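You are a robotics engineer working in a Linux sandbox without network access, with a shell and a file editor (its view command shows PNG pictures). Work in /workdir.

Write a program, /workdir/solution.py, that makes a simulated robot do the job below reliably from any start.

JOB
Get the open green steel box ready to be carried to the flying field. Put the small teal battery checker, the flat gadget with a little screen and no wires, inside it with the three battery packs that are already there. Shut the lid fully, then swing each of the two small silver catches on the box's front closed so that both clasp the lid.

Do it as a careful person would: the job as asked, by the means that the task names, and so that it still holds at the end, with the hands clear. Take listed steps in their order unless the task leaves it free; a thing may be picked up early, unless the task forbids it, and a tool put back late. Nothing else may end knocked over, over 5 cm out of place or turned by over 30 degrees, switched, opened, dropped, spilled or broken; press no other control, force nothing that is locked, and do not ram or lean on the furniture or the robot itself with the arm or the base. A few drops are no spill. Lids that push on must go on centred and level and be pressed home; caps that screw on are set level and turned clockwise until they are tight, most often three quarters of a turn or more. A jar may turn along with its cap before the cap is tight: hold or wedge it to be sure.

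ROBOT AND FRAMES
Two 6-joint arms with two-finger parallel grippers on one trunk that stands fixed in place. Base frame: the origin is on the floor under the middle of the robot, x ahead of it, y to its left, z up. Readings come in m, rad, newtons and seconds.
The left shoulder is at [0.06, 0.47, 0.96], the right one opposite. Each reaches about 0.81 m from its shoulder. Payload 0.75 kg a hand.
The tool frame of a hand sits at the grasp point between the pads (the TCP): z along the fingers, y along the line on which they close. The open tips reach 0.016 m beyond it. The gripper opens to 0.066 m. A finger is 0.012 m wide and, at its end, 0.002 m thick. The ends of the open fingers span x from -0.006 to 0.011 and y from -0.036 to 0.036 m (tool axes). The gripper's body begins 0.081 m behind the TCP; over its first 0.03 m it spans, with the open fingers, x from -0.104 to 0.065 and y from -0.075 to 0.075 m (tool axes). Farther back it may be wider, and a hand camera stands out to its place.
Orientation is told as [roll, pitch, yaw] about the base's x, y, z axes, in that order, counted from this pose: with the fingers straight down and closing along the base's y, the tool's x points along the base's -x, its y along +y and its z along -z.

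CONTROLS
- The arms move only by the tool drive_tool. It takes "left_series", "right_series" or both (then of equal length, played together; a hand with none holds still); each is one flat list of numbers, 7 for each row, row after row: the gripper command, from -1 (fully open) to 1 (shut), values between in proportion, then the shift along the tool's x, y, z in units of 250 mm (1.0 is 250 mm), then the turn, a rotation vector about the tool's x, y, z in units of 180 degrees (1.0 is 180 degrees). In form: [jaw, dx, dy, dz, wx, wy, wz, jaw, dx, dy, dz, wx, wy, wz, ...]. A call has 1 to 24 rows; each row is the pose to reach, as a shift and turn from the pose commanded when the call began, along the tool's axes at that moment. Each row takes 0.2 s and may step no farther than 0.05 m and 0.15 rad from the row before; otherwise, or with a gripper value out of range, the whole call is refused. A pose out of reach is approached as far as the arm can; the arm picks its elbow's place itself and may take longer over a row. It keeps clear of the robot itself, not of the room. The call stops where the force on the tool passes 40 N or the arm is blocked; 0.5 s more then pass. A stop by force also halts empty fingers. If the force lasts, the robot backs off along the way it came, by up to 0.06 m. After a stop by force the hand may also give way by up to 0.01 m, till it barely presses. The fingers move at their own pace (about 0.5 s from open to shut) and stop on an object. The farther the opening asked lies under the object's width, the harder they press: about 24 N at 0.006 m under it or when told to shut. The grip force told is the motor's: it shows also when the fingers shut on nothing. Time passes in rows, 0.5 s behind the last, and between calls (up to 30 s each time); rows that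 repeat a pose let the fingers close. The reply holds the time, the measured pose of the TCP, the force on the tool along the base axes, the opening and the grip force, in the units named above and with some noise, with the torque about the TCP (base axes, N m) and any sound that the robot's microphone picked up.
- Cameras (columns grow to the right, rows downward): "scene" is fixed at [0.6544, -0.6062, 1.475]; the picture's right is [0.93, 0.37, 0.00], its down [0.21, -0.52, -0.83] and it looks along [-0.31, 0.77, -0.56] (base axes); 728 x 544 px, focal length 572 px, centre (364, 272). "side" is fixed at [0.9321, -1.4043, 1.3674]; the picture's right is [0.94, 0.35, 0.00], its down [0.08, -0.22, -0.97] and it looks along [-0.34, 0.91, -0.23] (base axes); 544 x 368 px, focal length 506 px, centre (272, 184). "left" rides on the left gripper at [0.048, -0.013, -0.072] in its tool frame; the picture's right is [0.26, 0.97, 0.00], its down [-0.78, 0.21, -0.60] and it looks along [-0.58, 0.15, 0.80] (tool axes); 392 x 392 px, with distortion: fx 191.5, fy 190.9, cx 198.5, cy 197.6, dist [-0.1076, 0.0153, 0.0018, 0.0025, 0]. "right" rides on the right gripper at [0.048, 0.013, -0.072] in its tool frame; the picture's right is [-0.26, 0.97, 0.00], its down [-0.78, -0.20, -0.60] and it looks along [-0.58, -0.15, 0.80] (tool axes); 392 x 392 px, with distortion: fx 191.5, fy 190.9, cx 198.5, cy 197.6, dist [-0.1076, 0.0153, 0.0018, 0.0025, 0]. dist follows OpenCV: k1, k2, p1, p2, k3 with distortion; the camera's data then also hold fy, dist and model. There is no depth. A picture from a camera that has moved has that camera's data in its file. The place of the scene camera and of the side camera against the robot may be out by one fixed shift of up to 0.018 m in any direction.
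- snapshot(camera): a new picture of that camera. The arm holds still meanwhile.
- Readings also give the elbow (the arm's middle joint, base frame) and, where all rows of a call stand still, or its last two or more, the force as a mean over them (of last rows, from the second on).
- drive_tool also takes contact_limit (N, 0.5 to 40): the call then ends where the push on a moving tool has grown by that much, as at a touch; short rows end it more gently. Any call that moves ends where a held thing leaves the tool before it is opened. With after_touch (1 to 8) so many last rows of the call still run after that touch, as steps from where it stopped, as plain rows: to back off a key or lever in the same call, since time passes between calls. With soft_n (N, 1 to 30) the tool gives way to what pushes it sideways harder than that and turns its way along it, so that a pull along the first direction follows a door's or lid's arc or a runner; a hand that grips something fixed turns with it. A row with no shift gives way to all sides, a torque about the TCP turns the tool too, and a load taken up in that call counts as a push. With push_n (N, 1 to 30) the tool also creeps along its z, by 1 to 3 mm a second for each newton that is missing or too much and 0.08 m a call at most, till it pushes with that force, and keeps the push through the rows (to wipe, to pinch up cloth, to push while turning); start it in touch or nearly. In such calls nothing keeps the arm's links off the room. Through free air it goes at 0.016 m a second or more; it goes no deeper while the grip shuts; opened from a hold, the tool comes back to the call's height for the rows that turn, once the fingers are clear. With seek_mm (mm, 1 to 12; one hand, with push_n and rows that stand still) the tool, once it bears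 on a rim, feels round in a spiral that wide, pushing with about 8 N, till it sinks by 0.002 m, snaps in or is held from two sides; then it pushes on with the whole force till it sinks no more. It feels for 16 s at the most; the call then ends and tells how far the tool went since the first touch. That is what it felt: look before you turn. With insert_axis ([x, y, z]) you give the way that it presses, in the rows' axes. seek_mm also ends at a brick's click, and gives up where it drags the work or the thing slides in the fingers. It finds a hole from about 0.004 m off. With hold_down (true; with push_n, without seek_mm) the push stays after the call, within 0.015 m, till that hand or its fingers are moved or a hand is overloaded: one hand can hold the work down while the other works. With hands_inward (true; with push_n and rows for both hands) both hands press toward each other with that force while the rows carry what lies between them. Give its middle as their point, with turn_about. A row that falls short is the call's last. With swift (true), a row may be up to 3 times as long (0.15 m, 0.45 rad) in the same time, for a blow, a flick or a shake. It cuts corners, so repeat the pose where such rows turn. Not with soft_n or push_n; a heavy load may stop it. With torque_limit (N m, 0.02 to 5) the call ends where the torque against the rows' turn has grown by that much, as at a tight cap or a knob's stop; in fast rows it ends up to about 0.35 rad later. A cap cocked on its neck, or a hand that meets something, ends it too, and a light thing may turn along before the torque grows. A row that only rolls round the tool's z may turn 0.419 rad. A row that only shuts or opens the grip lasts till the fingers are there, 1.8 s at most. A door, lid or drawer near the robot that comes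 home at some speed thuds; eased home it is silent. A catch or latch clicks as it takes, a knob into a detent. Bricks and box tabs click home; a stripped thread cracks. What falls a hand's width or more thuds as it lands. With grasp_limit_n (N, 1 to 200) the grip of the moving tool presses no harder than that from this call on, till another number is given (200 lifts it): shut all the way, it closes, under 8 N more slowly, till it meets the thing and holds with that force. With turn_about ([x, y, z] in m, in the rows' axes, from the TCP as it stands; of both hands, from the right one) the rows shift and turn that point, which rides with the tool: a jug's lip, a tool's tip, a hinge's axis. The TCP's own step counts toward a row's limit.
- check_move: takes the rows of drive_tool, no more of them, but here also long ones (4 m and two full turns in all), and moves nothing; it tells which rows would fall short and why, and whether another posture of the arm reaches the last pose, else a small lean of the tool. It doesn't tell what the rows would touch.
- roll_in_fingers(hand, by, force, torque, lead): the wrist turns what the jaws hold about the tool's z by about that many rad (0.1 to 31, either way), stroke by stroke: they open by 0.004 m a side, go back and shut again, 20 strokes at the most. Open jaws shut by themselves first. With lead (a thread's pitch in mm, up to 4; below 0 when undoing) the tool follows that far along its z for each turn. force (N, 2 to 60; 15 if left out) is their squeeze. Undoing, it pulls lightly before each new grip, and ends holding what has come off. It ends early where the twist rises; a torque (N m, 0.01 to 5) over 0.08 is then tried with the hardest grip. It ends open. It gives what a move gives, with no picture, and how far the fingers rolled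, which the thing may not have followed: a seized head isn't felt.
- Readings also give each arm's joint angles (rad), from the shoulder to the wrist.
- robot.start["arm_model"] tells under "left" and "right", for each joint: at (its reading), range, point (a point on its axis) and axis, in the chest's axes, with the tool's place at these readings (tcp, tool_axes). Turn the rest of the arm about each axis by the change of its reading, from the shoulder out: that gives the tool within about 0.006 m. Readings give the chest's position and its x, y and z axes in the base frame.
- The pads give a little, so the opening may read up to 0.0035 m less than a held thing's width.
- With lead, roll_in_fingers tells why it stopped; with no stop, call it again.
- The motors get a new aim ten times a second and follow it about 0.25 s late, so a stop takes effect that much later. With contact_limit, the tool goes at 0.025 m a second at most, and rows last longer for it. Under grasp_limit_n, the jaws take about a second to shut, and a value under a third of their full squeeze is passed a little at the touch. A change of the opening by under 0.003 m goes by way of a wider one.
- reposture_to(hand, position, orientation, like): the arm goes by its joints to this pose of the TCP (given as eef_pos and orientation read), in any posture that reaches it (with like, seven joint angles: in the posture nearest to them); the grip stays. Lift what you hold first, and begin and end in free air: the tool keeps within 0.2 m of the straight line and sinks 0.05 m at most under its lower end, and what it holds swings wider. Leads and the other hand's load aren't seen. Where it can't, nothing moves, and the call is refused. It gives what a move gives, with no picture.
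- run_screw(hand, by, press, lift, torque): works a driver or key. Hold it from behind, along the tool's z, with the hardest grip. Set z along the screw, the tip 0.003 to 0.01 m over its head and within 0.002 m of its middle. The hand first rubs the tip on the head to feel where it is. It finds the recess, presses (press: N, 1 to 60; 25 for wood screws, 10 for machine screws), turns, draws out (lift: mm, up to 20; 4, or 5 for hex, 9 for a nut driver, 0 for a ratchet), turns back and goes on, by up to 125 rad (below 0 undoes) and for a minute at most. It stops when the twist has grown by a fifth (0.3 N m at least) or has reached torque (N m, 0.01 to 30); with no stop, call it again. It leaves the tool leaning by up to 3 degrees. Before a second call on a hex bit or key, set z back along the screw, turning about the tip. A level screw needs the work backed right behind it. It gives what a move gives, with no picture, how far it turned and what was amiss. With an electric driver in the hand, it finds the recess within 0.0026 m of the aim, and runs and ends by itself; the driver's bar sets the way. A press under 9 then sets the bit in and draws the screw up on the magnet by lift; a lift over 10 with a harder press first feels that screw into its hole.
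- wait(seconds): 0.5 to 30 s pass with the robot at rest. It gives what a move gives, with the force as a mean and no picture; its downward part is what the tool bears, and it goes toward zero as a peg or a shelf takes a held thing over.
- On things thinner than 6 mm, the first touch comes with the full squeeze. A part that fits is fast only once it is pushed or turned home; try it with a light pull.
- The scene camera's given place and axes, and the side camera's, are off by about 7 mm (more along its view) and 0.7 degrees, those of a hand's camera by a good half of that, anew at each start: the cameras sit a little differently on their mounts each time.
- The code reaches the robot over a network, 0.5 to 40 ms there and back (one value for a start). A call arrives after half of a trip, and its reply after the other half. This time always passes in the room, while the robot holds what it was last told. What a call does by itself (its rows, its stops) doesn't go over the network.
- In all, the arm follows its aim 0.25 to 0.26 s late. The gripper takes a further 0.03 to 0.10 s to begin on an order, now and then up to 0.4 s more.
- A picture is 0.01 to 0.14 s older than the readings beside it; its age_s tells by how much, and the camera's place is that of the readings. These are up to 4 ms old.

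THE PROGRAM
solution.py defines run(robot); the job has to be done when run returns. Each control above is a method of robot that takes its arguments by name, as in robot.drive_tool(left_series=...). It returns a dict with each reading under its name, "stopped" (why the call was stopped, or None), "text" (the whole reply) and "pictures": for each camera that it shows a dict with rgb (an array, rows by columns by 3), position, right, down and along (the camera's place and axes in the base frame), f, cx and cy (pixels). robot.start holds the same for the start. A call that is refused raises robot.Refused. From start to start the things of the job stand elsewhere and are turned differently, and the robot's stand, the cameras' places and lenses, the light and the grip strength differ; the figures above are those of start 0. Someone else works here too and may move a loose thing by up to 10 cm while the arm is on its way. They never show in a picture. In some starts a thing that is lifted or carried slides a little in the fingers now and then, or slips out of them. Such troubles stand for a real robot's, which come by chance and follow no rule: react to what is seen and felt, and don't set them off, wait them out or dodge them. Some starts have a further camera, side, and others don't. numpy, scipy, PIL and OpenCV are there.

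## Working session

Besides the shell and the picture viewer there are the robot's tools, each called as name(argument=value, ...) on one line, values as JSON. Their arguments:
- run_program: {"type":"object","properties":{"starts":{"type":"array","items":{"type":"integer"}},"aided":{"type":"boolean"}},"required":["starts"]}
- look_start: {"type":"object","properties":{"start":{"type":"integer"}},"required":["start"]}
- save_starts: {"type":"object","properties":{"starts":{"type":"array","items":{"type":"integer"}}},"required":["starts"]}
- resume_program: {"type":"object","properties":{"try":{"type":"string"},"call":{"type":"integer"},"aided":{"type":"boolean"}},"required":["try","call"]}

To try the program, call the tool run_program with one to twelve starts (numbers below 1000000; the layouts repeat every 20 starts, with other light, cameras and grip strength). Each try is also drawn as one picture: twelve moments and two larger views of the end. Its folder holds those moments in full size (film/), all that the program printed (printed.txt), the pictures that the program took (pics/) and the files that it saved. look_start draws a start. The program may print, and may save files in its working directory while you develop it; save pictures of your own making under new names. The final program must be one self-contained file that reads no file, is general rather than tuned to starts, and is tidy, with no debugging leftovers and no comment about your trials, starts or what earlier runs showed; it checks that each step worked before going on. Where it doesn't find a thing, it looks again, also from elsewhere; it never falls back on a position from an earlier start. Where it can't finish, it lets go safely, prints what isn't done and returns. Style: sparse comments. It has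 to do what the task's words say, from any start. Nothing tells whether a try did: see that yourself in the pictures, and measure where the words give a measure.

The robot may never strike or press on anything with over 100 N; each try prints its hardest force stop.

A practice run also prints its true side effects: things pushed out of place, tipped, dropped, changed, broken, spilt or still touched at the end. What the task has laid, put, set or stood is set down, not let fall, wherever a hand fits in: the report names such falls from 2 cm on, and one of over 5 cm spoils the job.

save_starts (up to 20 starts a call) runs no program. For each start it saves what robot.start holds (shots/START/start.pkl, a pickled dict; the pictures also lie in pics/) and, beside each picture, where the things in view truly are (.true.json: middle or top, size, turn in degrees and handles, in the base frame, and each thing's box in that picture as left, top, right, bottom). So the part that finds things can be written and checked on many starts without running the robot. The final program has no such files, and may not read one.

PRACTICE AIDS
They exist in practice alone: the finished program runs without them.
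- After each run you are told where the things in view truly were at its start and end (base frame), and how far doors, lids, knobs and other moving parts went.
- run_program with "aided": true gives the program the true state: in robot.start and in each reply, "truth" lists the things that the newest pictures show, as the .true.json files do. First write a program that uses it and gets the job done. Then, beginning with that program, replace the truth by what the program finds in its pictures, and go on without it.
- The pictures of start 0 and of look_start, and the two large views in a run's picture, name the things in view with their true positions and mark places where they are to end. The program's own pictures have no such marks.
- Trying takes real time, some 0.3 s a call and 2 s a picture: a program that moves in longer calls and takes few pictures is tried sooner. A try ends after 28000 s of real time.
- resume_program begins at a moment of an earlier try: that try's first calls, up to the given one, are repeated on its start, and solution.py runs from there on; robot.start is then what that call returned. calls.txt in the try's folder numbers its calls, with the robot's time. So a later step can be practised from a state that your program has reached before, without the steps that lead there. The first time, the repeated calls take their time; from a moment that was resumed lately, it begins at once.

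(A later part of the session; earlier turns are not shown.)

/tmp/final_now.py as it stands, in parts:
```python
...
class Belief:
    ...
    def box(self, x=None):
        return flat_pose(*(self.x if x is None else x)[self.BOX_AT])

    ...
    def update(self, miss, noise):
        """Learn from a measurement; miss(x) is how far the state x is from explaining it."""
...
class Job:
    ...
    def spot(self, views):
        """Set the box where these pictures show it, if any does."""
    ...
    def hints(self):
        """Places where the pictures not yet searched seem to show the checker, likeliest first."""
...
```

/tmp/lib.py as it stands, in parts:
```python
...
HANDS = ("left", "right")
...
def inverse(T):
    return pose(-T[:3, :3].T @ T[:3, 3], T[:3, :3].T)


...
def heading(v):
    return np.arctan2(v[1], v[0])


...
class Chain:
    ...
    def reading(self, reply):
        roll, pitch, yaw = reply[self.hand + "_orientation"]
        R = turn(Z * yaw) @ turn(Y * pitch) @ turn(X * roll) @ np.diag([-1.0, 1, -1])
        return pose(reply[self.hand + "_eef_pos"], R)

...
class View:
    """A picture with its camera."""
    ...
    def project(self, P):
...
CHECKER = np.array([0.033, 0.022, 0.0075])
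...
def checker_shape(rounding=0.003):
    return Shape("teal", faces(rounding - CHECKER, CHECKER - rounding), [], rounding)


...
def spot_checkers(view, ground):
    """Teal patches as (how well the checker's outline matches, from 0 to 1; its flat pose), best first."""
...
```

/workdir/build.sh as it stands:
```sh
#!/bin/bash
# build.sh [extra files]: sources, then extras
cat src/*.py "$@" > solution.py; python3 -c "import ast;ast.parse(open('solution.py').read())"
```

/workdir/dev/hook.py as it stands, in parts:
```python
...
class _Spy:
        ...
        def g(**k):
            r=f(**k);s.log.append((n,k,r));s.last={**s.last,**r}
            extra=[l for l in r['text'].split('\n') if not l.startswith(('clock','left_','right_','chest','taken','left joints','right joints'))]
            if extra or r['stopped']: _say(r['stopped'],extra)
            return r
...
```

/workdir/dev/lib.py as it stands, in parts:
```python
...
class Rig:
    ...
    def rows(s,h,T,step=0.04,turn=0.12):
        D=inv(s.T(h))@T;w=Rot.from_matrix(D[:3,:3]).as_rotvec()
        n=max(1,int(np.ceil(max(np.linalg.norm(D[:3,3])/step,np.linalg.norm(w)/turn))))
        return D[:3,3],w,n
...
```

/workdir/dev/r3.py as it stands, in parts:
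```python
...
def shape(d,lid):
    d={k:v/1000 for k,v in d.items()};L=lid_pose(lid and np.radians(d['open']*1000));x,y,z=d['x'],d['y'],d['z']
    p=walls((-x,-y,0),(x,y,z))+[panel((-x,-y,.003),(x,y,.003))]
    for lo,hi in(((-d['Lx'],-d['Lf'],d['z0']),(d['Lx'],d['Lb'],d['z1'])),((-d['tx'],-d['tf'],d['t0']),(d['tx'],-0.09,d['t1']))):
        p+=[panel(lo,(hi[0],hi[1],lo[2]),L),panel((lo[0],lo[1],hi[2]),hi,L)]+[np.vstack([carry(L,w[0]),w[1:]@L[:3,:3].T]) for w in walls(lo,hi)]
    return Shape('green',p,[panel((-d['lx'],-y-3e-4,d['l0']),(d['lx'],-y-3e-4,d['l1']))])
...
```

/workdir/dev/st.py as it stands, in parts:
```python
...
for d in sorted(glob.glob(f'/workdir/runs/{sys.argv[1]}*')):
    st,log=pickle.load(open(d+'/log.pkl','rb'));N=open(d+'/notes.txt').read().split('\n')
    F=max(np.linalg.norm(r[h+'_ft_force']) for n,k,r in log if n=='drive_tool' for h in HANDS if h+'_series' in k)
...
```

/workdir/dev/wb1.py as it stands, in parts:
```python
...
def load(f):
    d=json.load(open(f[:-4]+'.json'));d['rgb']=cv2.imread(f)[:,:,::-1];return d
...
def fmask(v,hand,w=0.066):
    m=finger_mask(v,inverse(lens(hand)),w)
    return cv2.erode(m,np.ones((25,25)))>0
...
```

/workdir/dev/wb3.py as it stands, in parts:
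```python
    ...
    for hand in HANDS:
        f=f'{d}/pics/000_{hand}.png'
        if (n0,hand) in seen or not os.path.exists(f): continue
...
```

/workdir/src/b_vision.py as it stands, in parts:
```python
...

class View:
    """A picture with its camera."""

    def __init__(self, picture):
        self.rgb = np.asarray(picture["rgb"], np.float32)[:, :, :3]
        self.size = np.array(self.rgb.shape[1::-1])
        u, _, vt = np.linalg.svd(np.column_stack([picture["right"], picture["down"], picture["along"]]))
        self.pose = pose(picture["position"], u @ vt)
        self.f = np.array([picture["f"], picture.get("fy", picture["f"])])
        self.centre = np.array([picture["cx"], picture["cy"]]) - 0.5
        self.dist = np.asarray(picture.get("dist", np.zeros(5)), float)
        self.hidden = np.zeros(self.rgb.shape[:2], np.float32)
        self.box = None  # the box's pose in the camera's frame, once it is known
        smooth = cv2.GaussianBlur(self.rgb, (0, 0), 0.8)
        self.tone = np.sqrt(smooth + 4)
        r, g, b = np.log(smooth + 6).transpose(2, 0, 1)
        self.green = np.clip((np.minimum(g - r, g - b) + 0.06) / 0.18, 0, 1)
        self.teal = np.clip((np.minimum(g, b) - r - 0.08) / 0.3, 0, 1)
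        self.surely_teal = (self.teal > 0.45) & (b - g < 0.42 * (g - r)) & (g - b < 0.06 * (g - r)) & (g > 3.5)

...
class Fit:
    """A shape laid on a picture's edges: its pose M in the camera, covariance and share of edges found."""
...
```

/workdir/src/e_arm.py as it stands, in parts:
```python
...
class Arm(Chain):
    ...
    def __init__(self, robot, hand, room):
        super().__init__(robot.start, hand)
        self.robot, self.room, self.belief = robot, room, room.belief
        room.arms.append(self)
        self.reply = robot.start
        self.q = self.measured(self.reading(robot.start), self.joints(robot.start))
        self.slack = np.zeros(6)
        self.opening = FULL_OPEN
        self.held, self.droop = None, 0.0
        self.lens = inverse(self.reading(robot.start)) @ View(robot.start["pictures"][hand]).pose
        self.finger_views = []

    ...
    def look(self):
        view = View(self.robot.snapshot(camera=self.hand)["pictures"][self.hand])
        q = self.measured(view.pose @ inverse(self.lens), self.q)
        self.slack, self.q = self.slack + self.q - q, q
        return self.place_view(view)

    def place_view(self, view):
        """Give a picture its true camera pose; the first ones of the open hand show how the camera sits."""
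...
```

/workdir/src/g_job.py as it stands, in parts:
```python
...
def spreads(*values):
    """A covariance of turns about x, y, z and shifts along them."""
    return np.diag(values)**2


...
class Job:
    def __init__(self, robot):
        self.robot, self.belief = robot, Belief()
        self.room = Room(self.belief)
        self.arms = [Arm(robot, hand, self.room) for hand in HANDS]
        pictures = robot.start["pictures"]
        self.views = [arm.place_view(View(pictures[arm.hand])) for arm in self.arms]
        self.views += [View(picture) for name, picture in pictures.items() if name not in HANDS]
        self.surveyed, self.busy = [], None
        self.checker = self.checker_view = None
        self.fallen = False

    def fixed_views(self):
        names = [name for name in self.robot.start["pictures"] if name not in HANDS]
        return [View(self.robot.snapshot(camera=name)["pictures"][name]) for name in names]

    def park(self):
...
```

```bash
cd /workdir && cat > dev/wb4.py <<'E'
from dev.wb1 import *
seen=set();rows={}
for d in sorted(glob.glob('runs/*')+glob.glob('shots/*')):
    n=d.split('start')[-1].split('/')[-1]
    for cam in ('left','right','scene','side'):
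        f=f'{d}/pics/000_{cam}.png'
        if not os.path.exists(f) or (n,cam) in seen: continue
        seen.add((n,cam))
        v=View(load(f));S=cv2.GaussianBlur(v.rgb,(0,0),2);L=np.log(S+6);C=(L-L[...,1:2])[...,::2]
        a=np.median(C[fmask(v,cam)],0) if cam in HANDS else np.zeros(2)
        F=C.reshape(-1,2)[::7];b=np.median(F,0);c=b
        for _ in range(5): c=np.median(F[np.linalg.norm(F-c,axis=1)<.12],0)
        rows.setdefault('hand' if cam in HANDS else cam,[]).append((n+cam[0],np.r_[a,b,c,(np.linalg.norm(F-c,axis=1)<.12).mean()]))
for k,r in rows.items():
    a=np.array([x[1] for x in r]);print(k,len(a),'med',np.median(a,0)*100,'sd',a.std(0)*100,'min grey share',a[:,6].min())
    if k=='hand':
        for j in (2,4):
            d=a[:,j:j+2]-a[:,:2];print('  diff sd',d.std(0)*100,'min',d.min(0)*100,'max',d.max(0)*100)
    else:
        d=a[:,2:4]-a[:,4:6];print('  diff sd',d.std(0)*100,'min',d.min(0)*100,'max',d.max(0)*100)
E
python3 -m dev.wb4
```

```text
hand 292 med [-11.26   9.06 -12.08   9.21 -12.46  11.14  71.00] sd [3.60 3.04 3.52 3.08 3.52 2.97 8.18] min grey share 0.5442784256559767
  diff sd [1.02 1.53] min [-3.99 -5.03] max [3.80 4.98]
  diff sd [1.09 1.23] min [-4.79 -1.08] max [3.53 6.14]
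scene 146 med [  0.00   0.00 -11.46   9.41 -12.82  12.27  63.44] sd [0.00 0.00 3.43 3.21 3.38 2.88 6.18] min grey share 0.4608314479638009
  diff sd [0.65 1.72] min [  0.16 -11.83] max [ 3.49 -0.79]
side 146 med [  0.00   0.00 -12.25  10.72 -12.94  12.39  71.98] sd [0.00 0.00 3.09 2.28 3.11 2.35 4.56] min grey share 0.5495646700933599
  diff sd [0.34 0.69] min [-0.04 -4.74] max [ 2.39 -0.57]
```

```bash
cd /workdir && cp -r src dev/src_v2 && cat > /tmp/e.py <<'E'
from dev.ed import *
sub('b_vision.py','''class View:
    """A picture with its camera."""

    def __init__(self, picture):
        self.rgb = np.asarray(picture["rgb"], np.float32)[:, :, :3]
        self.size = np.array(self.rgb.shape[1::-1])
''','''GREY = np.array([0.87, 1, 1.13])  # the usual tint of floor, walls and robot


class Camera:
    """Takes pictures, their colours balanced by the greys that fill most of the first one."""

    def __init__(self, robot, name):
        self.robot, self.name = robot, name
        picture = robot.start["pictures"][name]
        pixels = cv2.GaussianBlur(np.float32(picture["rgb"]), (0, 0), 2)[::3, ::3, :3].reshape(-1, 3) + 1
        tints = greys = pixels / pixels[:, 1:2]
        for _ in range(3):
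            greys = tints[np.linalg.norm(tints - np.median(greys, axis=0), axis=1).argsort()[:len(tints) // 2]]
        self.gains = np.float32(GREY / np.median(greys, axis=0))
        self.first = View(picture, self.gains)

    def shoot(self):
        return View(self.robot.snapshot(camera=self.name)["pictures"][self.name], self.gains)


class View:
    """A picture with its camera."""

    def __init__(self, picture, gains):
        rgb = np.minimum(np.float32(picture["rgb"])[:, :, :3] * gains, 255 * gains.min())
        self.size = np.array(rgb.shape[1::-1])
''')
sub('b_vision.py','np.zeros(self.rgb.shape[:2], np.float32)','np.zeros(rgb.shape[:2], np.float32)')
sub('b_vision.py','cv2.GaussianBlur(self.rgb, (0, 0), 0.8)','cv2.GaussianBlur(rgb, (0, 0), 0.8)')
sub('e_arm.py','''        self.lens = inverse(self.reading(robot.start)) @ View(robot.start["pictures"][hand]).pose
''','''        self.sensor = Camera(robot, hand)
        self.lens = inverse(self.reading(robot.start)) @ self.sensor.first.pose
''')
sub('e_arm.py','View(self.robot.snapshot(camera=self.hand)["pictures"][self.hand])','self.sensor.shoot()')
sub('g_job.py','''        pictures = robot.start["pictures"]
        self.views = [arm.place_view(View(pictures[arm.hand])) for arm in self.arms]
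        self.views += [View(picture) for name, picture in pictures.items() if name not in HANDS]
''','''        self.fixed = [Camera(robot, name) for name in robot.start["pictures"] if name not in HANDS]
        self.views = [arm.place_view(arm.sensor.first) for arm in self.arms] + [camera.first for camera in self.fixed]
''')
sub('g_job.py','''        names = [name for name in self.robot.start["pictures"] if name not in HANDS]
        return [View(self.robot.snapshot(camera=name)["pictures"][name]) for name in names]
''','''        return [camera.shoot() for camera in self.fixed]
''')
E
PYTHONPATH=. python3 /tmp/e.py && cat > dev/wb5.py <<'E'
"""refit all stored views without and with white balance"""
import glob,pickle,sys,os,json,numpy as np,types
from multiprocessing import Pool
ns={'note':lambda *a:None};exec(''.join(open(f).read() for f in sorted(glob.glob('/workdir/src/*.py'))),ns);globals().update(ns)
def load(f):
    d=json.load(open(f[:-4]+'.json'));d['rgb']=cv2.imread(f)[:,:,::-1];return d
def camera(pic): return Camera(types.SimpleNamespace(start={'pictures':{'c':pic}}),'c')
def tinted(pic,c): return {**pic,'rgb':np.clip(np.float32(pic['rgb'])*c,0,255)}
CASES=[('raw',None),('wb',(1,1,1)),('cyan',(.75,1.03,1.12)),('warm',(1.25,1,.8)),('green',(.9,1.12,.9)),('bright',(1.35,1.35,1.35)),('dark',(.55,.55,.55))]
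def one(d):
    out=[]
    try: st,log=pickle.load(open(d+'/log.pkl','rb'));N=pickle.load(open(d+'/notes.pkl','rb'))
    except Exception: return out
    first={h:load(f'{d}/pics/000_{h}.png') if os.path.exists(f'{d}/pics/000_{h}.png') else None for h in HANDS}
    last=-1
    for e in N:
        if e[1] not in('held','lying') or not 0<e[0]<=len(log) or e[0]==last or 'camera' not in log[e[0]-1][1]: continue
        last=e[0];n,kind,M,vp,hid=e[:5];hand=log[n-1][1]['camera'];pic=log[n-1][2]['pictures'][hand]
        if first.get(hand) is None or (kind=='held' and len(e)<6): continue
        res=[]
        for name,c in CASES:
            v=View(pic,np.ones(3,np.float32)) if c is None else View(tinted(pic,c),camera(tinted(first[hand],c)).gains)
            v.hidden=hid.astype(np.float32);v.pose=vp
            if kind=='held':
                f=Fit(v,checker_shape(),e[5],spreads(.06,.15,.1,.008,.006,.006),.08)
            else:
                C0=vp@M;g=[C for m,C in spot_checkers(v,C0[2,3]-CHECKER[2]) if m>.5 and np.linalg.norm(C[:3,3]-C0[:3,3])<.03]
                if not g: res.append((0,0));continue
                f=Fit(v,checker_shape(),inverse(vp)@g[0],spreads(0.03, 0.03, 0.3, 0.02, 0.02, 0.004),0,(6,4,3,3,2.5,2.5))
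            res.append((f.share,np.linalg.norm(f.M[:3,3]-M[:3,3])*1000))
        out.append((os.path.basename(d),n,kind,np.array(res)))
    return out
if __name__=='__main__':
    np.set_printoptions(precision=2,suppress=True,linewidth=200,floatmode='fixed')
    with Pool(2) as p: R=sum(p.map(one,sorted(glob.glob('/workdir/runs/01[3-8]*')+glob.glob('/workdir/runs/029*')+glob.glob('/workdir/runs/03[257]*'))),[])
    pickle.dump(R,open('/tmp/wb5.pkl','wb'));print([c[0] for c in CASES])
    for kind,lim in(('held',.5),('lying',.68)):
        A=np.array([r[3] for r in R if r[2]==kind]);print(kind,len(A),'mean',A[:,:,0].mean(0),'fails',(A[:,:,0]<lim).sum(0))
    for r in R:
        if r[3][:2,0].min()<.7 and r[3][:2,0].max()>.3 or '117' in r[0]: print(*r[:3],r[3][:,0])
E
time python3 -m dev.wb5
```

```text
['raw', 'wb', 'cyan', 'warm', 'green', 'bright', 'dark']
held 195 mean [0.91 0.92 0.92 0.91 0.92 0.91 0.92] fails [2 2 2 2 2 2 2]
lying 181 mean [0.87 0.87 0.87 0.87 0.87 0.87 0.87] fails [21 19 20 20 20 20 19]
013_start11 12 lying [0.58 0.68 0.68 0.67 0.55 0.67 0.68]
013_start2 51 lying [0.00 1.00 1.00 1.00 1.00 1.00 1.00]
013_start3 32 held [0.70 0.82 0.77 0.81 0.82 0.69 0.85]
018_start22 49 lying [0.63 0.62 0.62 0.62 0.62 0.62 0.64]
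018_start25 53 lying [0.60 0.60 0.60 0.60 0.61 0.60 0.60]
018_start25 60 lying [0.64 0.62 0.66 0.64 0.61 0.61 0.61]
018_start25 72 lying [0.55 0.55 0.55 0.55 0.55 0.52 0.53]
018_start25 74 lying [0.45 0.48 0.47 0.45 0.50 0.55 0.41]
018_start25 76 lying [0.63 0.63 0.62 0.62 0.64 0.64 0.62]
018_start25 84 lying [0.64 0.64 0.64 0.64 0.65 0.64 0.64]
018_start28 33 lying [0.58 0.39 0.37 0.37 0.39 0.58 0.39]
018_start29 48 lying [0.98 0.68 0.65 0.72 0.68 0.70 0.95]
018_start30 21 held [0.53 0.53 0.53 0.54 0.53 0.53 0.55]
032_start44 68 held [0.55 0.56 0.58 0.57 0.57 0.56 0.53]
032_start44 69 held [0.36 0.39 0.33 0.36 0.33 0.34 0.36]
032_start49 51 held [0.55 0.54 0.55 0.57 0.56 0.56 0.55]
real	1m25.716s
user	2m14.516s
sys	0m6.900s
```

```bash
cd /workdir && cat > dev/wb6.py <<'E'
from dev.wb5 import *
ims=[]
for run,n in (('018_start25',53),('018_start25',74),('018_start22',49),('018_start29',48),('018_start28',33),('013_start11',12)):
    d='runs/'+run;st,log=pickle.load(open(d+'/log.pkl','rb'));N=pickle.load(open(d+'/notes.pkl','rb'))
    e=[e for e in N if e[0]==n and e[1]=='lying'][0];hand=log[n-1][1]['camera'];pic=log[n-1][2]['pictures'][hand]
    v=View(pic,camera(load(f'{d}/pics/000_{hand}.png')).gains)
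    u,w=v.project(e[2][:3,3]).astype(int).clip(65,326);cut=lambda a:cv2.resize(a[w-65:w+65,u-65:u+65],(260,260))
    ims.append(np.vstack([cut(np.uint8(pic['rgb'])[:,:,::-1].copy()),cut(cv2.cvtColor(np.uint8(v.teal*255),8)),cut(cv2.cvtColor(np.uint8(v.surely_teal*255),8))]))
    print(run,[l.strip()[:90] for l in open(d+'/notes.txt') if l.startswith(f'[{n}]')])
cv2.imwrite('v/s.png',np.hstack(ims))
E
python3 -m dev.wb6
```

```text
018_start25 ['[53] lying 0.60 42 [357.7 179.9 752.6] yaw 147 ([0.355, 0.176, 0.798], -125.0, 0)', '[53] lying 0.23 16 [351.5 180.9 753.8] yaw -1 ([0.355, 0.176, 0.798], -125.0, 0)', '[53] lying 0.66 43 [359.3 181.4 741.9] yaw 147 ([0.355, 0.176, 0.798], -125.0, 0)', '[53] lying 0.23 17 [351.6 181.9 755.9] yaw -1 ([0.355, 0.176, 0.798], -125.0, 0)']
018_start25 ['[74] lying 0.52 15 [342.8 184.8 754.8] yaw 150 ([0.355, 0.176, 0.798], -125.0, 0)', '[74] lying 0.12 7 [446.7 121.2 753.4] yaw -33 ([0.355, 0.176, 0.798], -125.0, 0)', '[74] lying 0.48 14 [342.8 185.2 754.2] yaw 151 ([0.355, 0.176, 0.798], -125.0, 0)', '[74] lying 0.10 6 [445.7 119.9 750.9] yaw -37 ([0.355, 0.176, 0.798], -125.0, 0)']
018_start22 ['[49] lying 0.63 48 [527.5  95.1 757.2] yaw 150 ([0.534, 0.096, 0.764], 59.0, 178)', '[49] lying 0.29 22 [531.4  94.6 757.5] yaw -3 ([0.534, 0.096, 0.764], 59.0, 178)', '[49] lying 1.00 82 [528.5  95.2 772.7] yaw 151 ([0.534, 0.096, 0.764], 59.0, 178)', '[49] lying 0.29 23 [532.8  95.4 761.1] yaw -4 ([0.534, 0.096, 0.764], 59.0, 178)']
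018_start29 ['[48] lying 0.98 58 [430.5 106.3 756.9] yaw 140 ([0.433, 0.114, 0.763], 51.0, 168)', '[48] lying 0.08 6 [483.5  88.4 757.0] yaw -9 ([0.433, 0.114, 0.763], 51.0, 168)']
018_start28 ['[33] lying 0.59 38 [ 402.2 -115.3  757.6] yaw 133 ([0.38, -0.148, 0.783], 134.0, 90)', '[33] lying 0.03 2 [ 373.1 -168.2  757.1] yaw -2 ([0.38, -0.148, 0.783], 134.0, 90)', '[33] lying 0.69 40 [ 416.0 -102.7  736.4] yaw 132 ([0.38, -0.148, 0.783], 134.0, 90)', '[33] lying 0.04 3 [ 372.5 -162.9  743.2] yaw -3 ([0.38, -0.148, 0.783], 134.0, 90)']
013_start11 ['[12] lying 0.64 29 [ 328.4 -538.8  749.0] yaw 42 ([0.327, -0.541, 0.761], 132.0, 0)', '[12] lying 0.00 0 [ 418.4 -561.8  752.6] yaw 36 ([0.327, -0.541, 0.761], 132.0, 0)']
```

View /workdir/v/s.png

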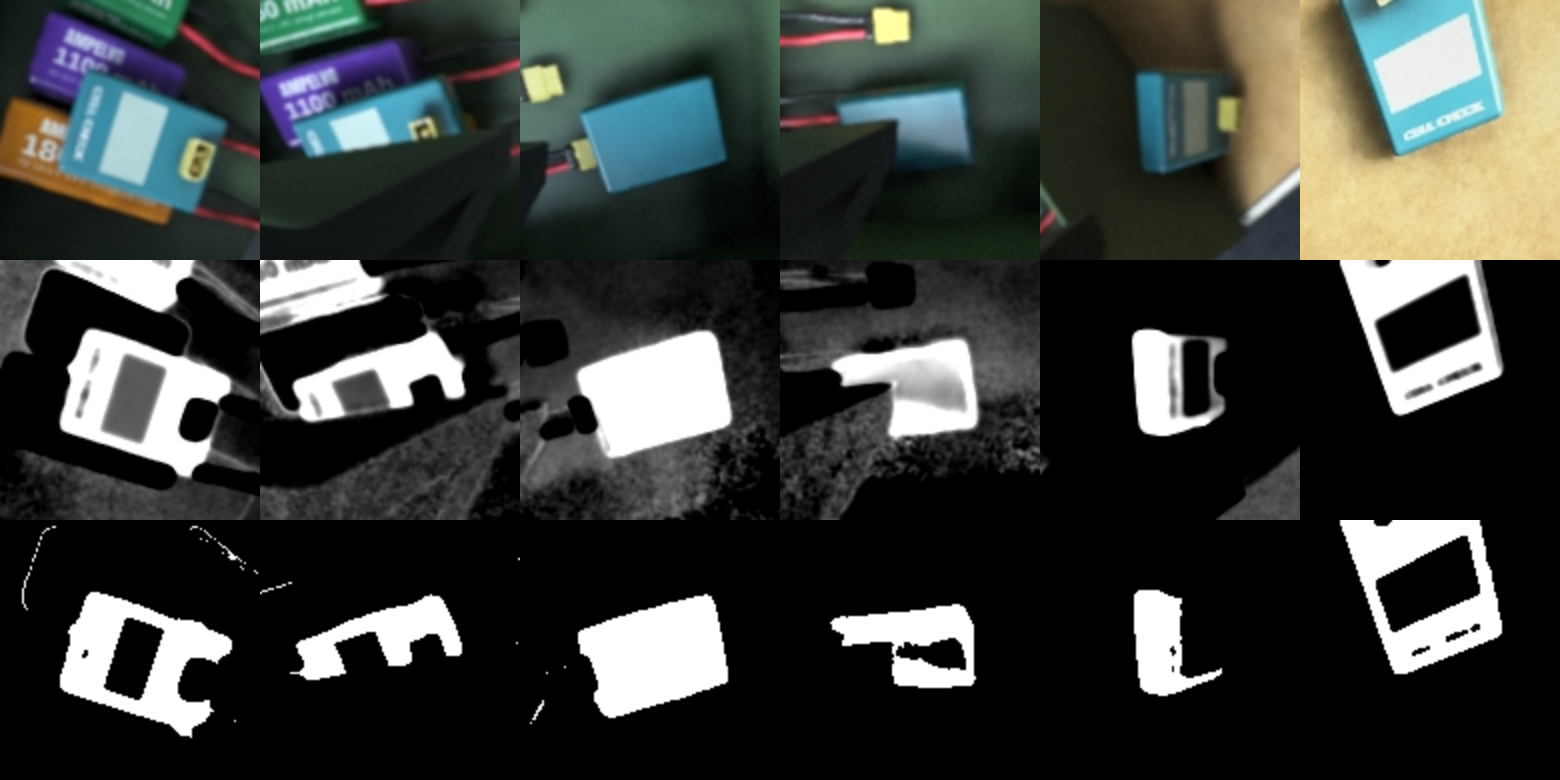

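```bash
cd /workdir && cat > dev/wb7.py <<'E'
import glob,pickle,sys,os,json,numpy as np,types
from multiprocessing import Pool
ns={'note':lambda *a:None};exec(''.join(open(f).read() for f in sorted(glob.glob('/workdir/src/*.py'))),ns);globals().update(ns)
def one(d):
    st=pickle.load(open(d+'/start.pkl','rb'));T={}
    for f in glob.glob(d+'/pics/*.true.json'):
        j=json.load(open(f))
        for t in (j if isinstance(j,list) else j.get('things',j.get('truth',[]))): T[t['name']]=t
    out=[]
    for side in (0,):
        st['pictures'].pop('side',None)
        job=Job(types.SimpleNamespace(start=st));ok=job.spot(job.views);B=job.belief.box();h=job.hints()
        c=np.array(T['battery checker']['centre']);b=[t for n,t in T.items() if 'box' in n and 'steel' in n or 'ammo' in n or 'safe' in n]
        out.append((os.path.basename(d),ok,B[:2,3],np.degrees(heading(B[:3,0])),[(t['name'],t['centre'][:2],t['yaw']) for t in b][:1],[np.linalg.norm(p[:2]-c[:2])*1000 for p in h[:3]],[a.sensor.gains for a in job.arms]))
    return out
if __name__=='__main__':
    np.set_printoptions(precision=3,suppress=True,linewidth=200,floatmode='fixed')
    with Pool(2) as p: R=sum(p.map(one,sorted(glob.glob('/workdir/shots/*'))),[])
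    pickle.dump(R,open('/tmp/wb7.pkl','wb'));print(R[0],R[1],sep='\n')
    print('spotted',sum(r[1] for r in R),'of',len(R))
    e=np.array([r[5][0] if r[5] else 999 for r in R]);print('first hint err',np.percentile(e,[50,90,99]),[(r[0],np.round(r[5])) for r in R if not r[5] or r[5][0]>50])
E
time python3 -m dev.wb7
```

```text
multiprocessing.pool.RemoteTraceback: 
"""
Traceback (most recent call last):
  File "/workdir/dev/wb7.py", line 14, in one
    out.append((os.path.basename(d),ok,B[:2,3],np.degrees(heading(B[:3,0])),[(t['name'],t['centre'][:2],t['yaw']) for t in b][:1],[np.linalg.norm(p[:2]-c[:2])*1000 for p in h[:3]],[a.sensor.gains for a in job.arms]))
                                                                                                        ~^^^^^^^
KeyError: 'yaw'
"""

The above exception was the direct cause of the following exception:

Traceback (most recent call last):
  File "/workdir/dev/wb7.py", line 18, in <module>
    with Pool(2) as p: R=sum(p.map(one,sorted(glob.glob('/workdir/shots/*'))),[])
                             ~~~~~^^^^^^^^^^^^^^^^^^^^^^^^^^^^^^^^^^^^^^^^^^^
KeyError: 'yaw'

real	0m7.306s
user	0m11.983s
sys	0m1.333s
```

```bash
cd /workdir && python3 -c "
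import json;j=json.load(open('shots/3/pics/000_scene.true.json'));print([t for t in (j if isinstance(j,list) else list(j.values())[0]) if 'box' in t['name'] or 'catch' in t['name'] or 'lid' in t['name']])"
```

```text
Traceback (most recent call last):
  File "<string>", line 2, in <module>
    import json;j=json.load(open('shots/3/pics/000_scene.true.json'));print([t for t in (j if isinstance(j,list) else list(j.values())[0]) if 'box' in t['name'] or 'catch' in t['name'] or 'lid' in t['name']])
                                                                                         ^^^^^^^^^^^^^^^^^^^^^^^^^^^^^^^^^^^^^^^^^^^^^^^^
TypeError: 'float' object is not iterable
```

```bash
cd /workdir && python3 -c "
import json;j=json.load(open('shots/3/pics/000_scene.true.json'));print(j.keys());print([t for t in j['things'] if 'box' in t['name'] or 'catch' in t['name'] or 'lid' in t['name']])"
```

```text
dict_keys(['time_s', 'things'])
[{'name': 'battery safety box', 'centre': [0.411, 0.141, 0.805], 'size': [0.3, 0.18, 0.11], 'yaw': -40.0, 'tilt': 0, 'foot_top_z': [0.75, 0.86], 'box': [274, 253, 443, 382]}, {'name': 'safety box lid', 'centre': [0.487, 0.231, 0.952], 'handles': [[0.504, 0.25, 1.049]], 'moves': 'turns', 'axis': [-0.76, 0.65, 0.0], 'pivot': [0.47, 0.211, 0.861], 'now': 105.0, 'shut_open': [0.0, 105.0], 'box': [305, 172, 456, 280]}, {'name': 'left box catch', 'centre': [0.275, 0.125, 0.823], 'handles': [[0.283, 0.107, 0.815]], 'moves': 'turns', 'axis': [-0.65, -0.76, 0.0], 'pivot': [0.279, 0.125, 0.826], 'now': 60.0, 'shut_open': [0.0, 60.0], 'box': [280, 319, 316, 349]}, {'name': 'right box catch', 'centre': [0.417, 0.005, 0.823], 'handles': [[0.398, 0.009, 0.815]], 'moves': 'turns', 'axis': [0.65, 0.76, 0.0], 'pivot': [0.417, 0.009, 0.826], 'now': 60.0, 'shut_open':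 [0.0, 60.0], 'box': [376, 348, 415, 364]}]
```

```bash
cd /workdir && sed -i "s/b=\[t for n,t in T.items() if .*/b=[T['battery safety box']]/" dev/wb7.py && cat >> dev/wb7.py <<'E'
    e=np.array([[np.linalg.norm(r[2]-r[4][0][1])*1000,abs((r[3]-r[4][0][2]+90)%180-90)] for r in R]);print('box err',np.percentile(e,[50,90,100],axis=0).T)
    g=np.array([r[6] for r in R]).reshape(-1,3);print(np.median(g,0),g.min(0),g.max(0))
E
time python3 -m dev.wb7
```

```text
('0', True, array([0.461, 0.095]), np.float64(-51.36574965325126), [('battery safety box', [0.461, 0.102], -52.0)], [np.float64(10.52024625838326), np.float64(820.3163609424241), np.float64(1053.757919379809)], [array([0.983, 1.000, 1.005], dtype=float32), array([0.997, 1.000, 0.994], dtype=float32)])
('1', True, array([ 0.341, -0.289]), np.float64(-83.00850321498494), [('battery safety box', [0.338, -0.291], -83.0)], [np.float64(5.209178786450774), np.float64(769.3816032166975), np.float64(939.1416793427827)], [array([0.982, 1.000, 0.993], dtype=float32), array([0.994, 1.000, 0.993], dtype=float32)])
spotted 100 of 100
first hint err [12.977 22.192 37.698] []
box err [[11.152 19.068 40.996]
 [ 0.396  1.075  5.791]]
[0.997 1.000 1.005] [0.905 1.000 0.909] [1.203 1.000 1.109]
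real	1m22.741s
user	2m24.506s
sys	0m8.578s
```

```bash
cd /workdir && cat runs/036_start114/printed.txt; cut -c1-170 runs/036_start114/calls.txt | grep -n -i "stop\|force\|block" | head; wc -l runs/036_start114/calls.txt; head -c 700 runs/036_start114/calls.txt; cat dev/tr.py dev/again.py
```

```text
Trouble: the left arm cannot reach.
The checker is in the box; lid and catches are shut.
103 runs/036_start114/calls.txt
1 6.0 s drive_tool
2 10.2 s drive_tool
3 10.3 s snapshot
4 13.3 s drive_tool
5 13.3 s snapshot
6 17.8 s drive_tool
7 17.9 s snapshot
8 23.5 s drive_tool
9 26.0 s drive_tool
10 26.0 s snapshot
11 31.3 s drive_tool
12 37.1 s drive_tool
13 39.4 s drive_tool
14 39.4 s snapshot
15 45.5 s drive_tool
16 48.4 s drive_tool
17 48.5 s snapshot
18 54.6 s drive_tool
19 55.5 s drive_tool
20 55.6 s snapshot
21 59.9 s drive_tool
22 65.2 s drive_tool
23 65.2 s snapshot
24 67.0 s drive_tool
25 67.0 s snapshot
26 68.2 s drive_tool
27 69.8 s drive_tool
28 71.5 s drive_tool
29 71.5 s snapshot
30 76.0 s drive_tool
31 76.1 s snapshot
32 82.4 s drive_tool
33 84.1 s drive_tool
34 84.1 s snapshot
35 89.6 s drive_tool"""tr RUN first last [thing]: tool and true thing by call"""
from dev.cur import *
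run,a,b=sys.argv[1],int(sys.argv[2]),int(sys.argv[3]);name=sys.argv[4] if len(sys.argv)>4 else 'battery checker'
st,log=log_of(run)
for k in range(a,min(b,len(log))+1):
    n,kw,r=log[k-1];t=[(t['centre'],t.get('yaw'),t.get('tilt'),t.get('now')) for t in r.get('truth',[]) if t['name']==name]
    if n=='drive_tool':
        h='left' if 'left_series' in kw else 'right';print(k,r['clock'],h,len(kw[h+'_series'])//7,r[h+'_eef_pos'],r[h+'_gripper_width'],r[h+'_ft_force'],t,r['stopped'] or '')
    else: print(k,kw.get('camera'),t)
"""Replay a try offline with its own solution.py up to a call; returns the namespace and the job."""
import glob,pickle,sys,os,numpy as np,gc
class Done(BaseException): pass
def again(run,upto=None):
    d=glob.glob(f'/workdir/runs/{run}*')[0];st,log=pickle.load(open(d+'/log.pkl','rb'));src=open(d+'/solution.py').read();src=src[:src.index('import pickle as _pk')]
    ns={'note':lambda *a:None};exec(src,ns);jobs=[];init=ns['Job'].__init__
    def spy(self,r): jobs.append(self);init(self,r)
    ns['Job'].__init__=spy
    class Rb:
        start=st;Refused=Exception;k=0
        def __getattr__(s,n):
            def g(**kw):
                if s.k>=(len(log) if upto is None else upto): raise Done
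                assert log[s.k][0]==n,(s.k,n);s.k+=1;return log[s.k-1][2]
            return g
    try: ns['run'](Rb())
    except Done: pass
    except ns['Trouble'] as e: print('Trouble',e)
    return ns,jobs[0]
```

View /workdir/runs/036_start114/film.png

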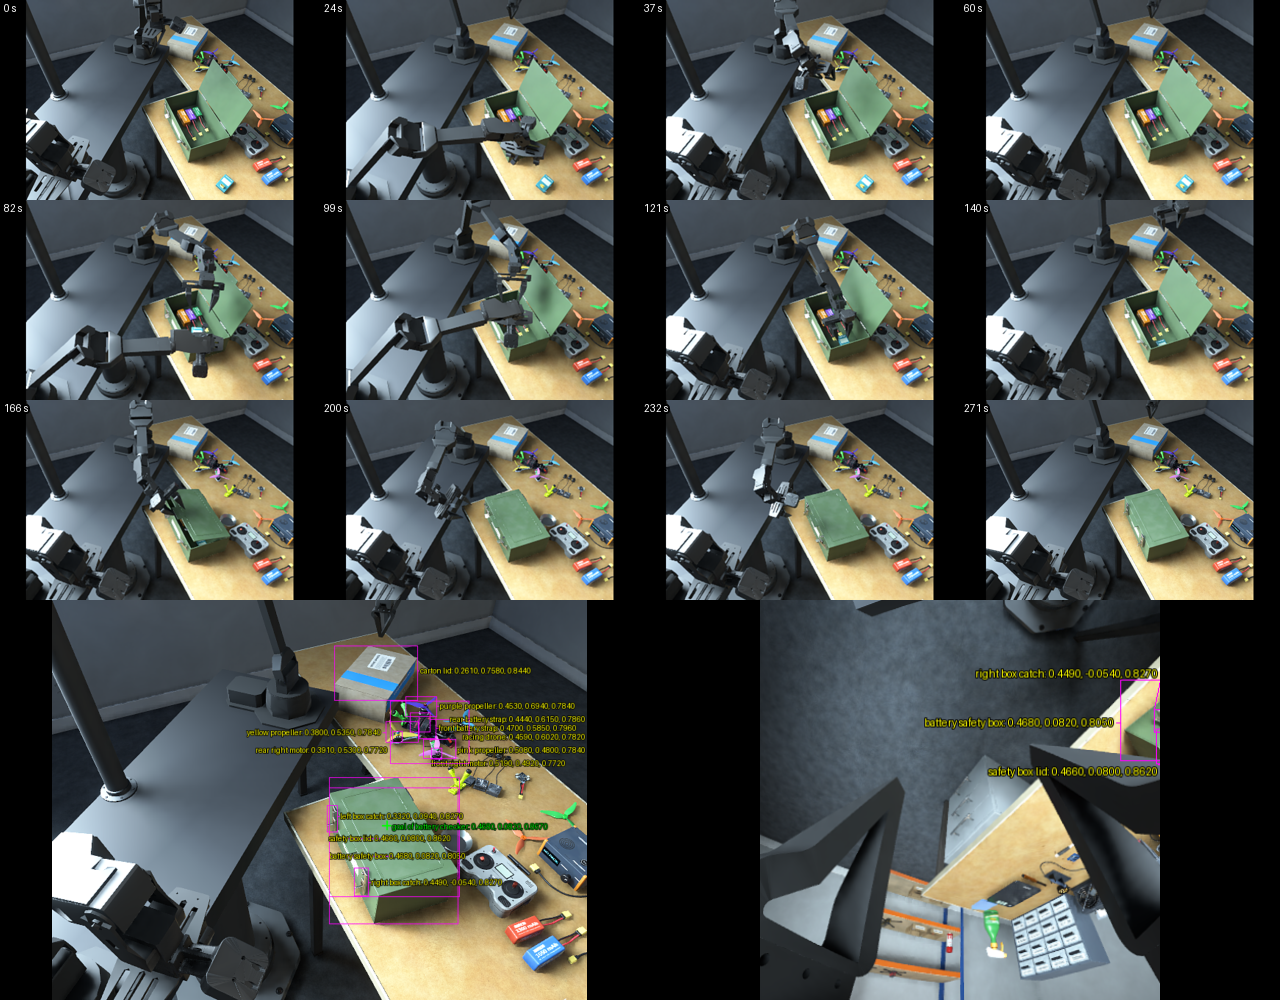

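```bash
cd /workdir && ./build.sh dev/hook.py && echo ok
```

```text
ok
```

resume_program(try="036_start114", call=1, aided=true)

```text
start 114: the program ran to its end; ended at 238 s after 95 calls; force stops 2, the hardest at 40 N; side effects: none; picture: runs/042_start114/film.png
truly, at the start (base frame, m): battery checker middle [0.66, -0.136, 0.761], turned 153.0 degrees; battery safety box middle [0.472, 0.078, 0.805], turned -51.0 degrees; safety box lid middle [0.563, 0.154, 0.952], turned to 105.0 degrees (shut 0.0, open 105.0); left box catch middle [0.336, 0.087, 0.823], turned to 60.0 degrees (shut 0.0, open 60.0); right box catch middle [0.454, -0.057, 0.823], turned to 60.0 degrees (shut 0.0, open 60.0); battery pack middle [0.412, 0.124, 0.77], turned -49.0 degrees; battery pack middle [0.44, 0.155, 0.765], turned -51.0 degrees; red battery wire middle [0.458, 0.062, 0.761]; black battery wire middle [0.466, 0.069, 0.761]; battery pack middle [0.468, 0.185, 0.765], turned -52.0 degrees; red battery wire middle [0.479, 0.099, 0.761]; black battery wire middle [0.487, 0.106, 0.761]
truly, at the end (base frame, m): battery checker middle [0.54, 0.0, 0.764], turned -141.0 degrees; battery safety box middle [0.471, 0.079, 0.805], turned -51.0 degrees; safety box lid middle [0.469, 0.077, 0.862], turned to -0.0 degrees (shut 0.0, open 105.0); left box catch middle [0.334, 0.09, 0.827], turned to 0.0 degrees (shut 0.0, open 60.0); right box catch middle [0.454, -0.057, 0.827], turned to -0.0 degrees (shut 0.0, open 60.0); yellow propeller middle [0.38, 0.535, 0.784], turned -45.0 degrees; rear right motor middle [0.391, 0.53, 0.772], turned to -0.0 degrees (shut 0.0, open 360.0); drone's battery socket middle [0.353, 0.62, 0.791], turned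 106.0 degrees; front battery strap middle [0.47, 0.585, 0.796], turned to 0.0 degrees (shut -20.0, open 20.0); rear battery strap middle [0.444, 0.615, 0.786], turned to 0.0 degrees (shut -20.0, open 20.0); pink propeller middle [0.508, 0.48, 0.784], turned -45.0 degrees; front right motor middle [0.519, 0.492, 0.772], turned to -0.0 degrees (shut 0.0, open 360.0); carton lid middle [0.261, 0.758, 0.844], turned to -0.0 degrees (shut 0.0, open 150.0); racing drone middle [0.459, 0.602, 0.782], turned 73.0 degrees; purple propeller middle [0.453, 0.694, 0.784], turned -45.0 degrees; rear left motor middle [0.441, 0.701, 0.772], turned to -0.0 degrees (shut 0.0, open 360.0)
truly, parts that move: safety box lid turns from 0 (shut) to 105 (open) degrees: 105 at the start, -0 to 105 on the way, -0 at the end; left box catch turns from 0 (shut) to 60 (open) degrees: 60 at the start, -0 to 60 on the way, 0 at the end; right box catch turns from 0 (shut) to 60 (open) degrees: 60 at the start, -0 to 60 on the way, -0 at the end; rear right motor turns from 0 (shut) to 360 (open) degrees: -0 at the start, -0 to -0 on the way, -0 at the end; front battery strap turns from -20 (shut) to 20 (open) degrees: 0 at the start, 0 to 0 on the way, 0 at the end; rear battery strap turns from -20 (shut) to 20 (open) degrees: 0 at the start, 0 to 0 on the way, 0 at the end; front right motor turns from 0 (shut) to 360 (open) degrees: -0 at the start, -0 to -0 on the way, -0 at the end; carton lid turns from 0 (shut) to 150 (open) degrees: -0 at the start, -0 to -0 on the way, -0 at the end
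The checker is in the box; lid and catches are shut.
```

run_program(starts=[117,1022], aided=true)

```text
start 117: the program ran to its end; ended at 204 s after 85 calls; force stops 0; side effects: none; picture: runs/043_start117/film.png
truly, at the start (base frame, m): battery checker middle [0.626, -0.186, 0.761], turned 124.0 degrees; battery safety box middle [0.416, 0.098, 0.805], turned -42.0 degrees; safety box lid middle [0.495, 0.186, 0.952], turned to 105.0 degrees (shut 0.0, open 105.0); left box catch middle [0.281, 0.086, 0.823], turned to 60.0 degrees (shut 0.0, open 60.0); right box catch middle [0.419, -0.038, 0.823], turned to 60.0 degrees (shut 0.0, open 60.0); battery pack middle [0.351, 0.134, 0.77], turned -41.0 degrees; battery pack middle [0.374, 0.169, 0.765], turned -42.0 degrees; red battery wire middle [0.405, 0.08, 0.761]; black battery wire middle [0.412, 0.088, 0.761]; battery pack middle [0.397, 0.203, 0.765], turned -43.0 degrees; red battery wire middle [0.421, 0.12, 0.761]; black battery wire middle [0.428, 0.127, 0.761]; red battery wire middle [0.439, 0.157, 0.761]; black battery wire middle [0.446, 0.164, 0.761]; orange pack's plug middle [0.442, 0.055, 0.757], turned -131.0 degrees; purple pack's plug middle [0.457, 0.094, 0.757], turned -132.0 degrees
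truly, at the end (base frame, m): battery checker middle [0.489, 0.028, 0.764], turned -131.0 degrees; battery safety box middle [0.414, 0.1, 0.805], turned -43.0 degrees; safety box lid middle [0.412, 0.098, 0.862], turned to -0.0 degrees (shut 0.0, open 105.0); left box catch middle [0.277, 0.091, 0.827], turned to 0.0 degrees (shut 0.0, open 60.0); right box catch middle [0.416, -0.037, 0.827], turned to 0.0 degrees (shut 0.0, open 60.0); yellow propeller middle [0.45, 0.535, 0.784], turned -45.0 degrees; rear right motor middle [0.462, 0.53, 0.772], turned to -0.0 degrees (shut 0.0, open 360.0); carton lid middle [0.332, 0.758, 0.844], turned to -0.0 degrees (shut 0.0, open 150.0); front battery strap middle [0.541, 0.585, 0.796], turned to 0.0 degrees (shut -20.0, open 20.0); rear battery strap middle [0.515, 0.615, 0.786], turned to 0.0 degrees (shut -20.0, open 20.0); pink propeller middle [0.579, 0.48, 0.784], turned -45.0 degrees
truly, parts that move: safety box lid turns from 0 (shut) to 105 (open) degrees: 105 at the start, -0 to 105 on the way, -0 at the end; left box catch turns from 0 (shut) to 60 (open) degrees: 60 at the start, -0 to 60 on the way, 0 at the end; right box catch turns from 0 (shut) to 60 (open) degrees: 60 at the start, -0 to 60 on the way, 0 at the end; rear right motor turns from 0 (shut) to 360 (open) degrees: -0 at the start, -0 to -0 on the way, -0 at the end; carton lid turns from 0 (shut) to 150 (open) degrees: -0 at the start, -0 to -0 on the way, -0 at the end; front battery strap turns from -20 (shut) to 20 (open) degrees: 0 at the start, 0 to 0 on the way, 0 at the end; rear battery strap turns from -20 (shut) to 20 (open) degrees: 0 at the start, 0 to 0 on the way, 0 at the end; radio power switch turns from -18 (shut) to 18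 (open) degrees: -18 at the start, -18 to -18 on the way, -18 at the end
The checker is in the box; lid and catches are shut.

start 1022: the program ran to its end; ended at 236 s after 93 calls; force stops 0; side effects: none; picture: runs/043_start1022/film.png
truly, at the start (base frame, m): battery checker middle [0.663, -0.228, 0.761], turned -66.0 degrees; battery safety box middle [0.471, 0.154, 0.805], turned -36.0 degrees; safety box lid middle [0.54, 0.25, 0.952], turned to 105.0 degrees (shut 0.0, open 105.0); left box catch middle [0.337, 0.128, 0.823], turned to 60.0 degrees (shut 0.0, open 60.0); right box catch middle [0.489, 0.019, 0.823], turned to 60.0 degrees (shut 0.0, open 60.0); battery pack middle [0.402, 0.183, 0.77], turned -35.0 degrees; battery pack middle [0.421, 0.22, 0.765], turned -36.0 degrees; battery pack middle [0.44, 0.256, 0.765], turned -37.0 degrees; red battery wire middle [0.462, 0.135, 0.761]; red battery wire middle [0.473, 0.176, 0.761]; black battery wire middle [0.468, 0.144, 0.761]; black battery wire middle [0.479, 0.184, 0.761]; red battery wire middle [0.487, 0.215, 0.761]; black battery wire middle [0.493, 0.223, 0.761]
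truly, at the end (base frame, m): battery checker middle [0.558, 0.098, 0.764], turned 54.0 degrees; battery safety box middle [0.471, 0.154, 0.805], turned -36.0 degrees; safety box lid middle [0.469, 0.152, 0.862], turned to -0.0 degrees (shut 0.0, open 105.0); left box catch middle [0.336, 0.128, 0.827], turned to 0.0 degrees (shut 0.0, open 60.0); right box catch middle [0.49, 0.018, 0.827], turned to 0.0 degrees (shut 0.0, open 60.0); yellow propeller middle [0.415, 0.57, 0.784], turned -45.0 degrees; rear right motor middle [0.427, 0.565, 0.772], turned to -0.0 degrees (shut 0.0, open 360.0); front battery strap middle [0.505, 0.621, 0.796], turned to 0.0 degrees (shut -20.0, open 20.0); pink propeller middle [0.543, 0.516, 0.784], turned -45.0 degrees; rear battery strap middle [0.48, 0.65, 0.786], turned to 0.0 degrees (shut -20.0, open 20.0); front right motor middle [0.554, 0.527, 0.772], turned to -0.0 degrees (shut 0.0, open 360.0); carton lid middle [0.296, 0.793, 0.844], turned to -0.0 degrees (shut 0.0, open 150.0); battery pack middle [0.44, 0.257, 0.765], turned -37.0 degrees; racing drone middle [0.494, 0.638, 0.782], turned 73.0 degrees
truly, parts that move: safety box lid turns from 0 (shut) to 105 (open) degrees: 105 at the start, -0 to 105 on the way, -0 at the end; left box catch turns from 0 (shut) to 60 (open) degrees: 60 at the start, -0 to 60 on the way, 0 at the end; right box catch turns from 0 (shut) to 60 (open) degrees: 60 at the start, -0 to 60 on the way, 0 at the end; rear right motor turns from 0 (shut) to 360 (open) degrees: -0 at the start, -0 to -0 on the way, -0 at the end; front battery strap turns from -20 (shut) to 20 (open) degrees: 0 at the start, 0 to 0 on the way, 0 at the end; rear battery strap turns from -20 (shut) to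 20 (open) degrees: 0 at the start, 0 to 0 on the way, 0 at the end; front right motor turns from 0 (shut) to 360 (open) degrees: -0 at the start, -0 to -0 on the way, -0 at the end; carton lid turns from 0 (shut) to 150 (open) degrees: -0 at the start, -0 to -0 on the way, -0 at the end
The checker is in the box; lid and catches are shut.
```

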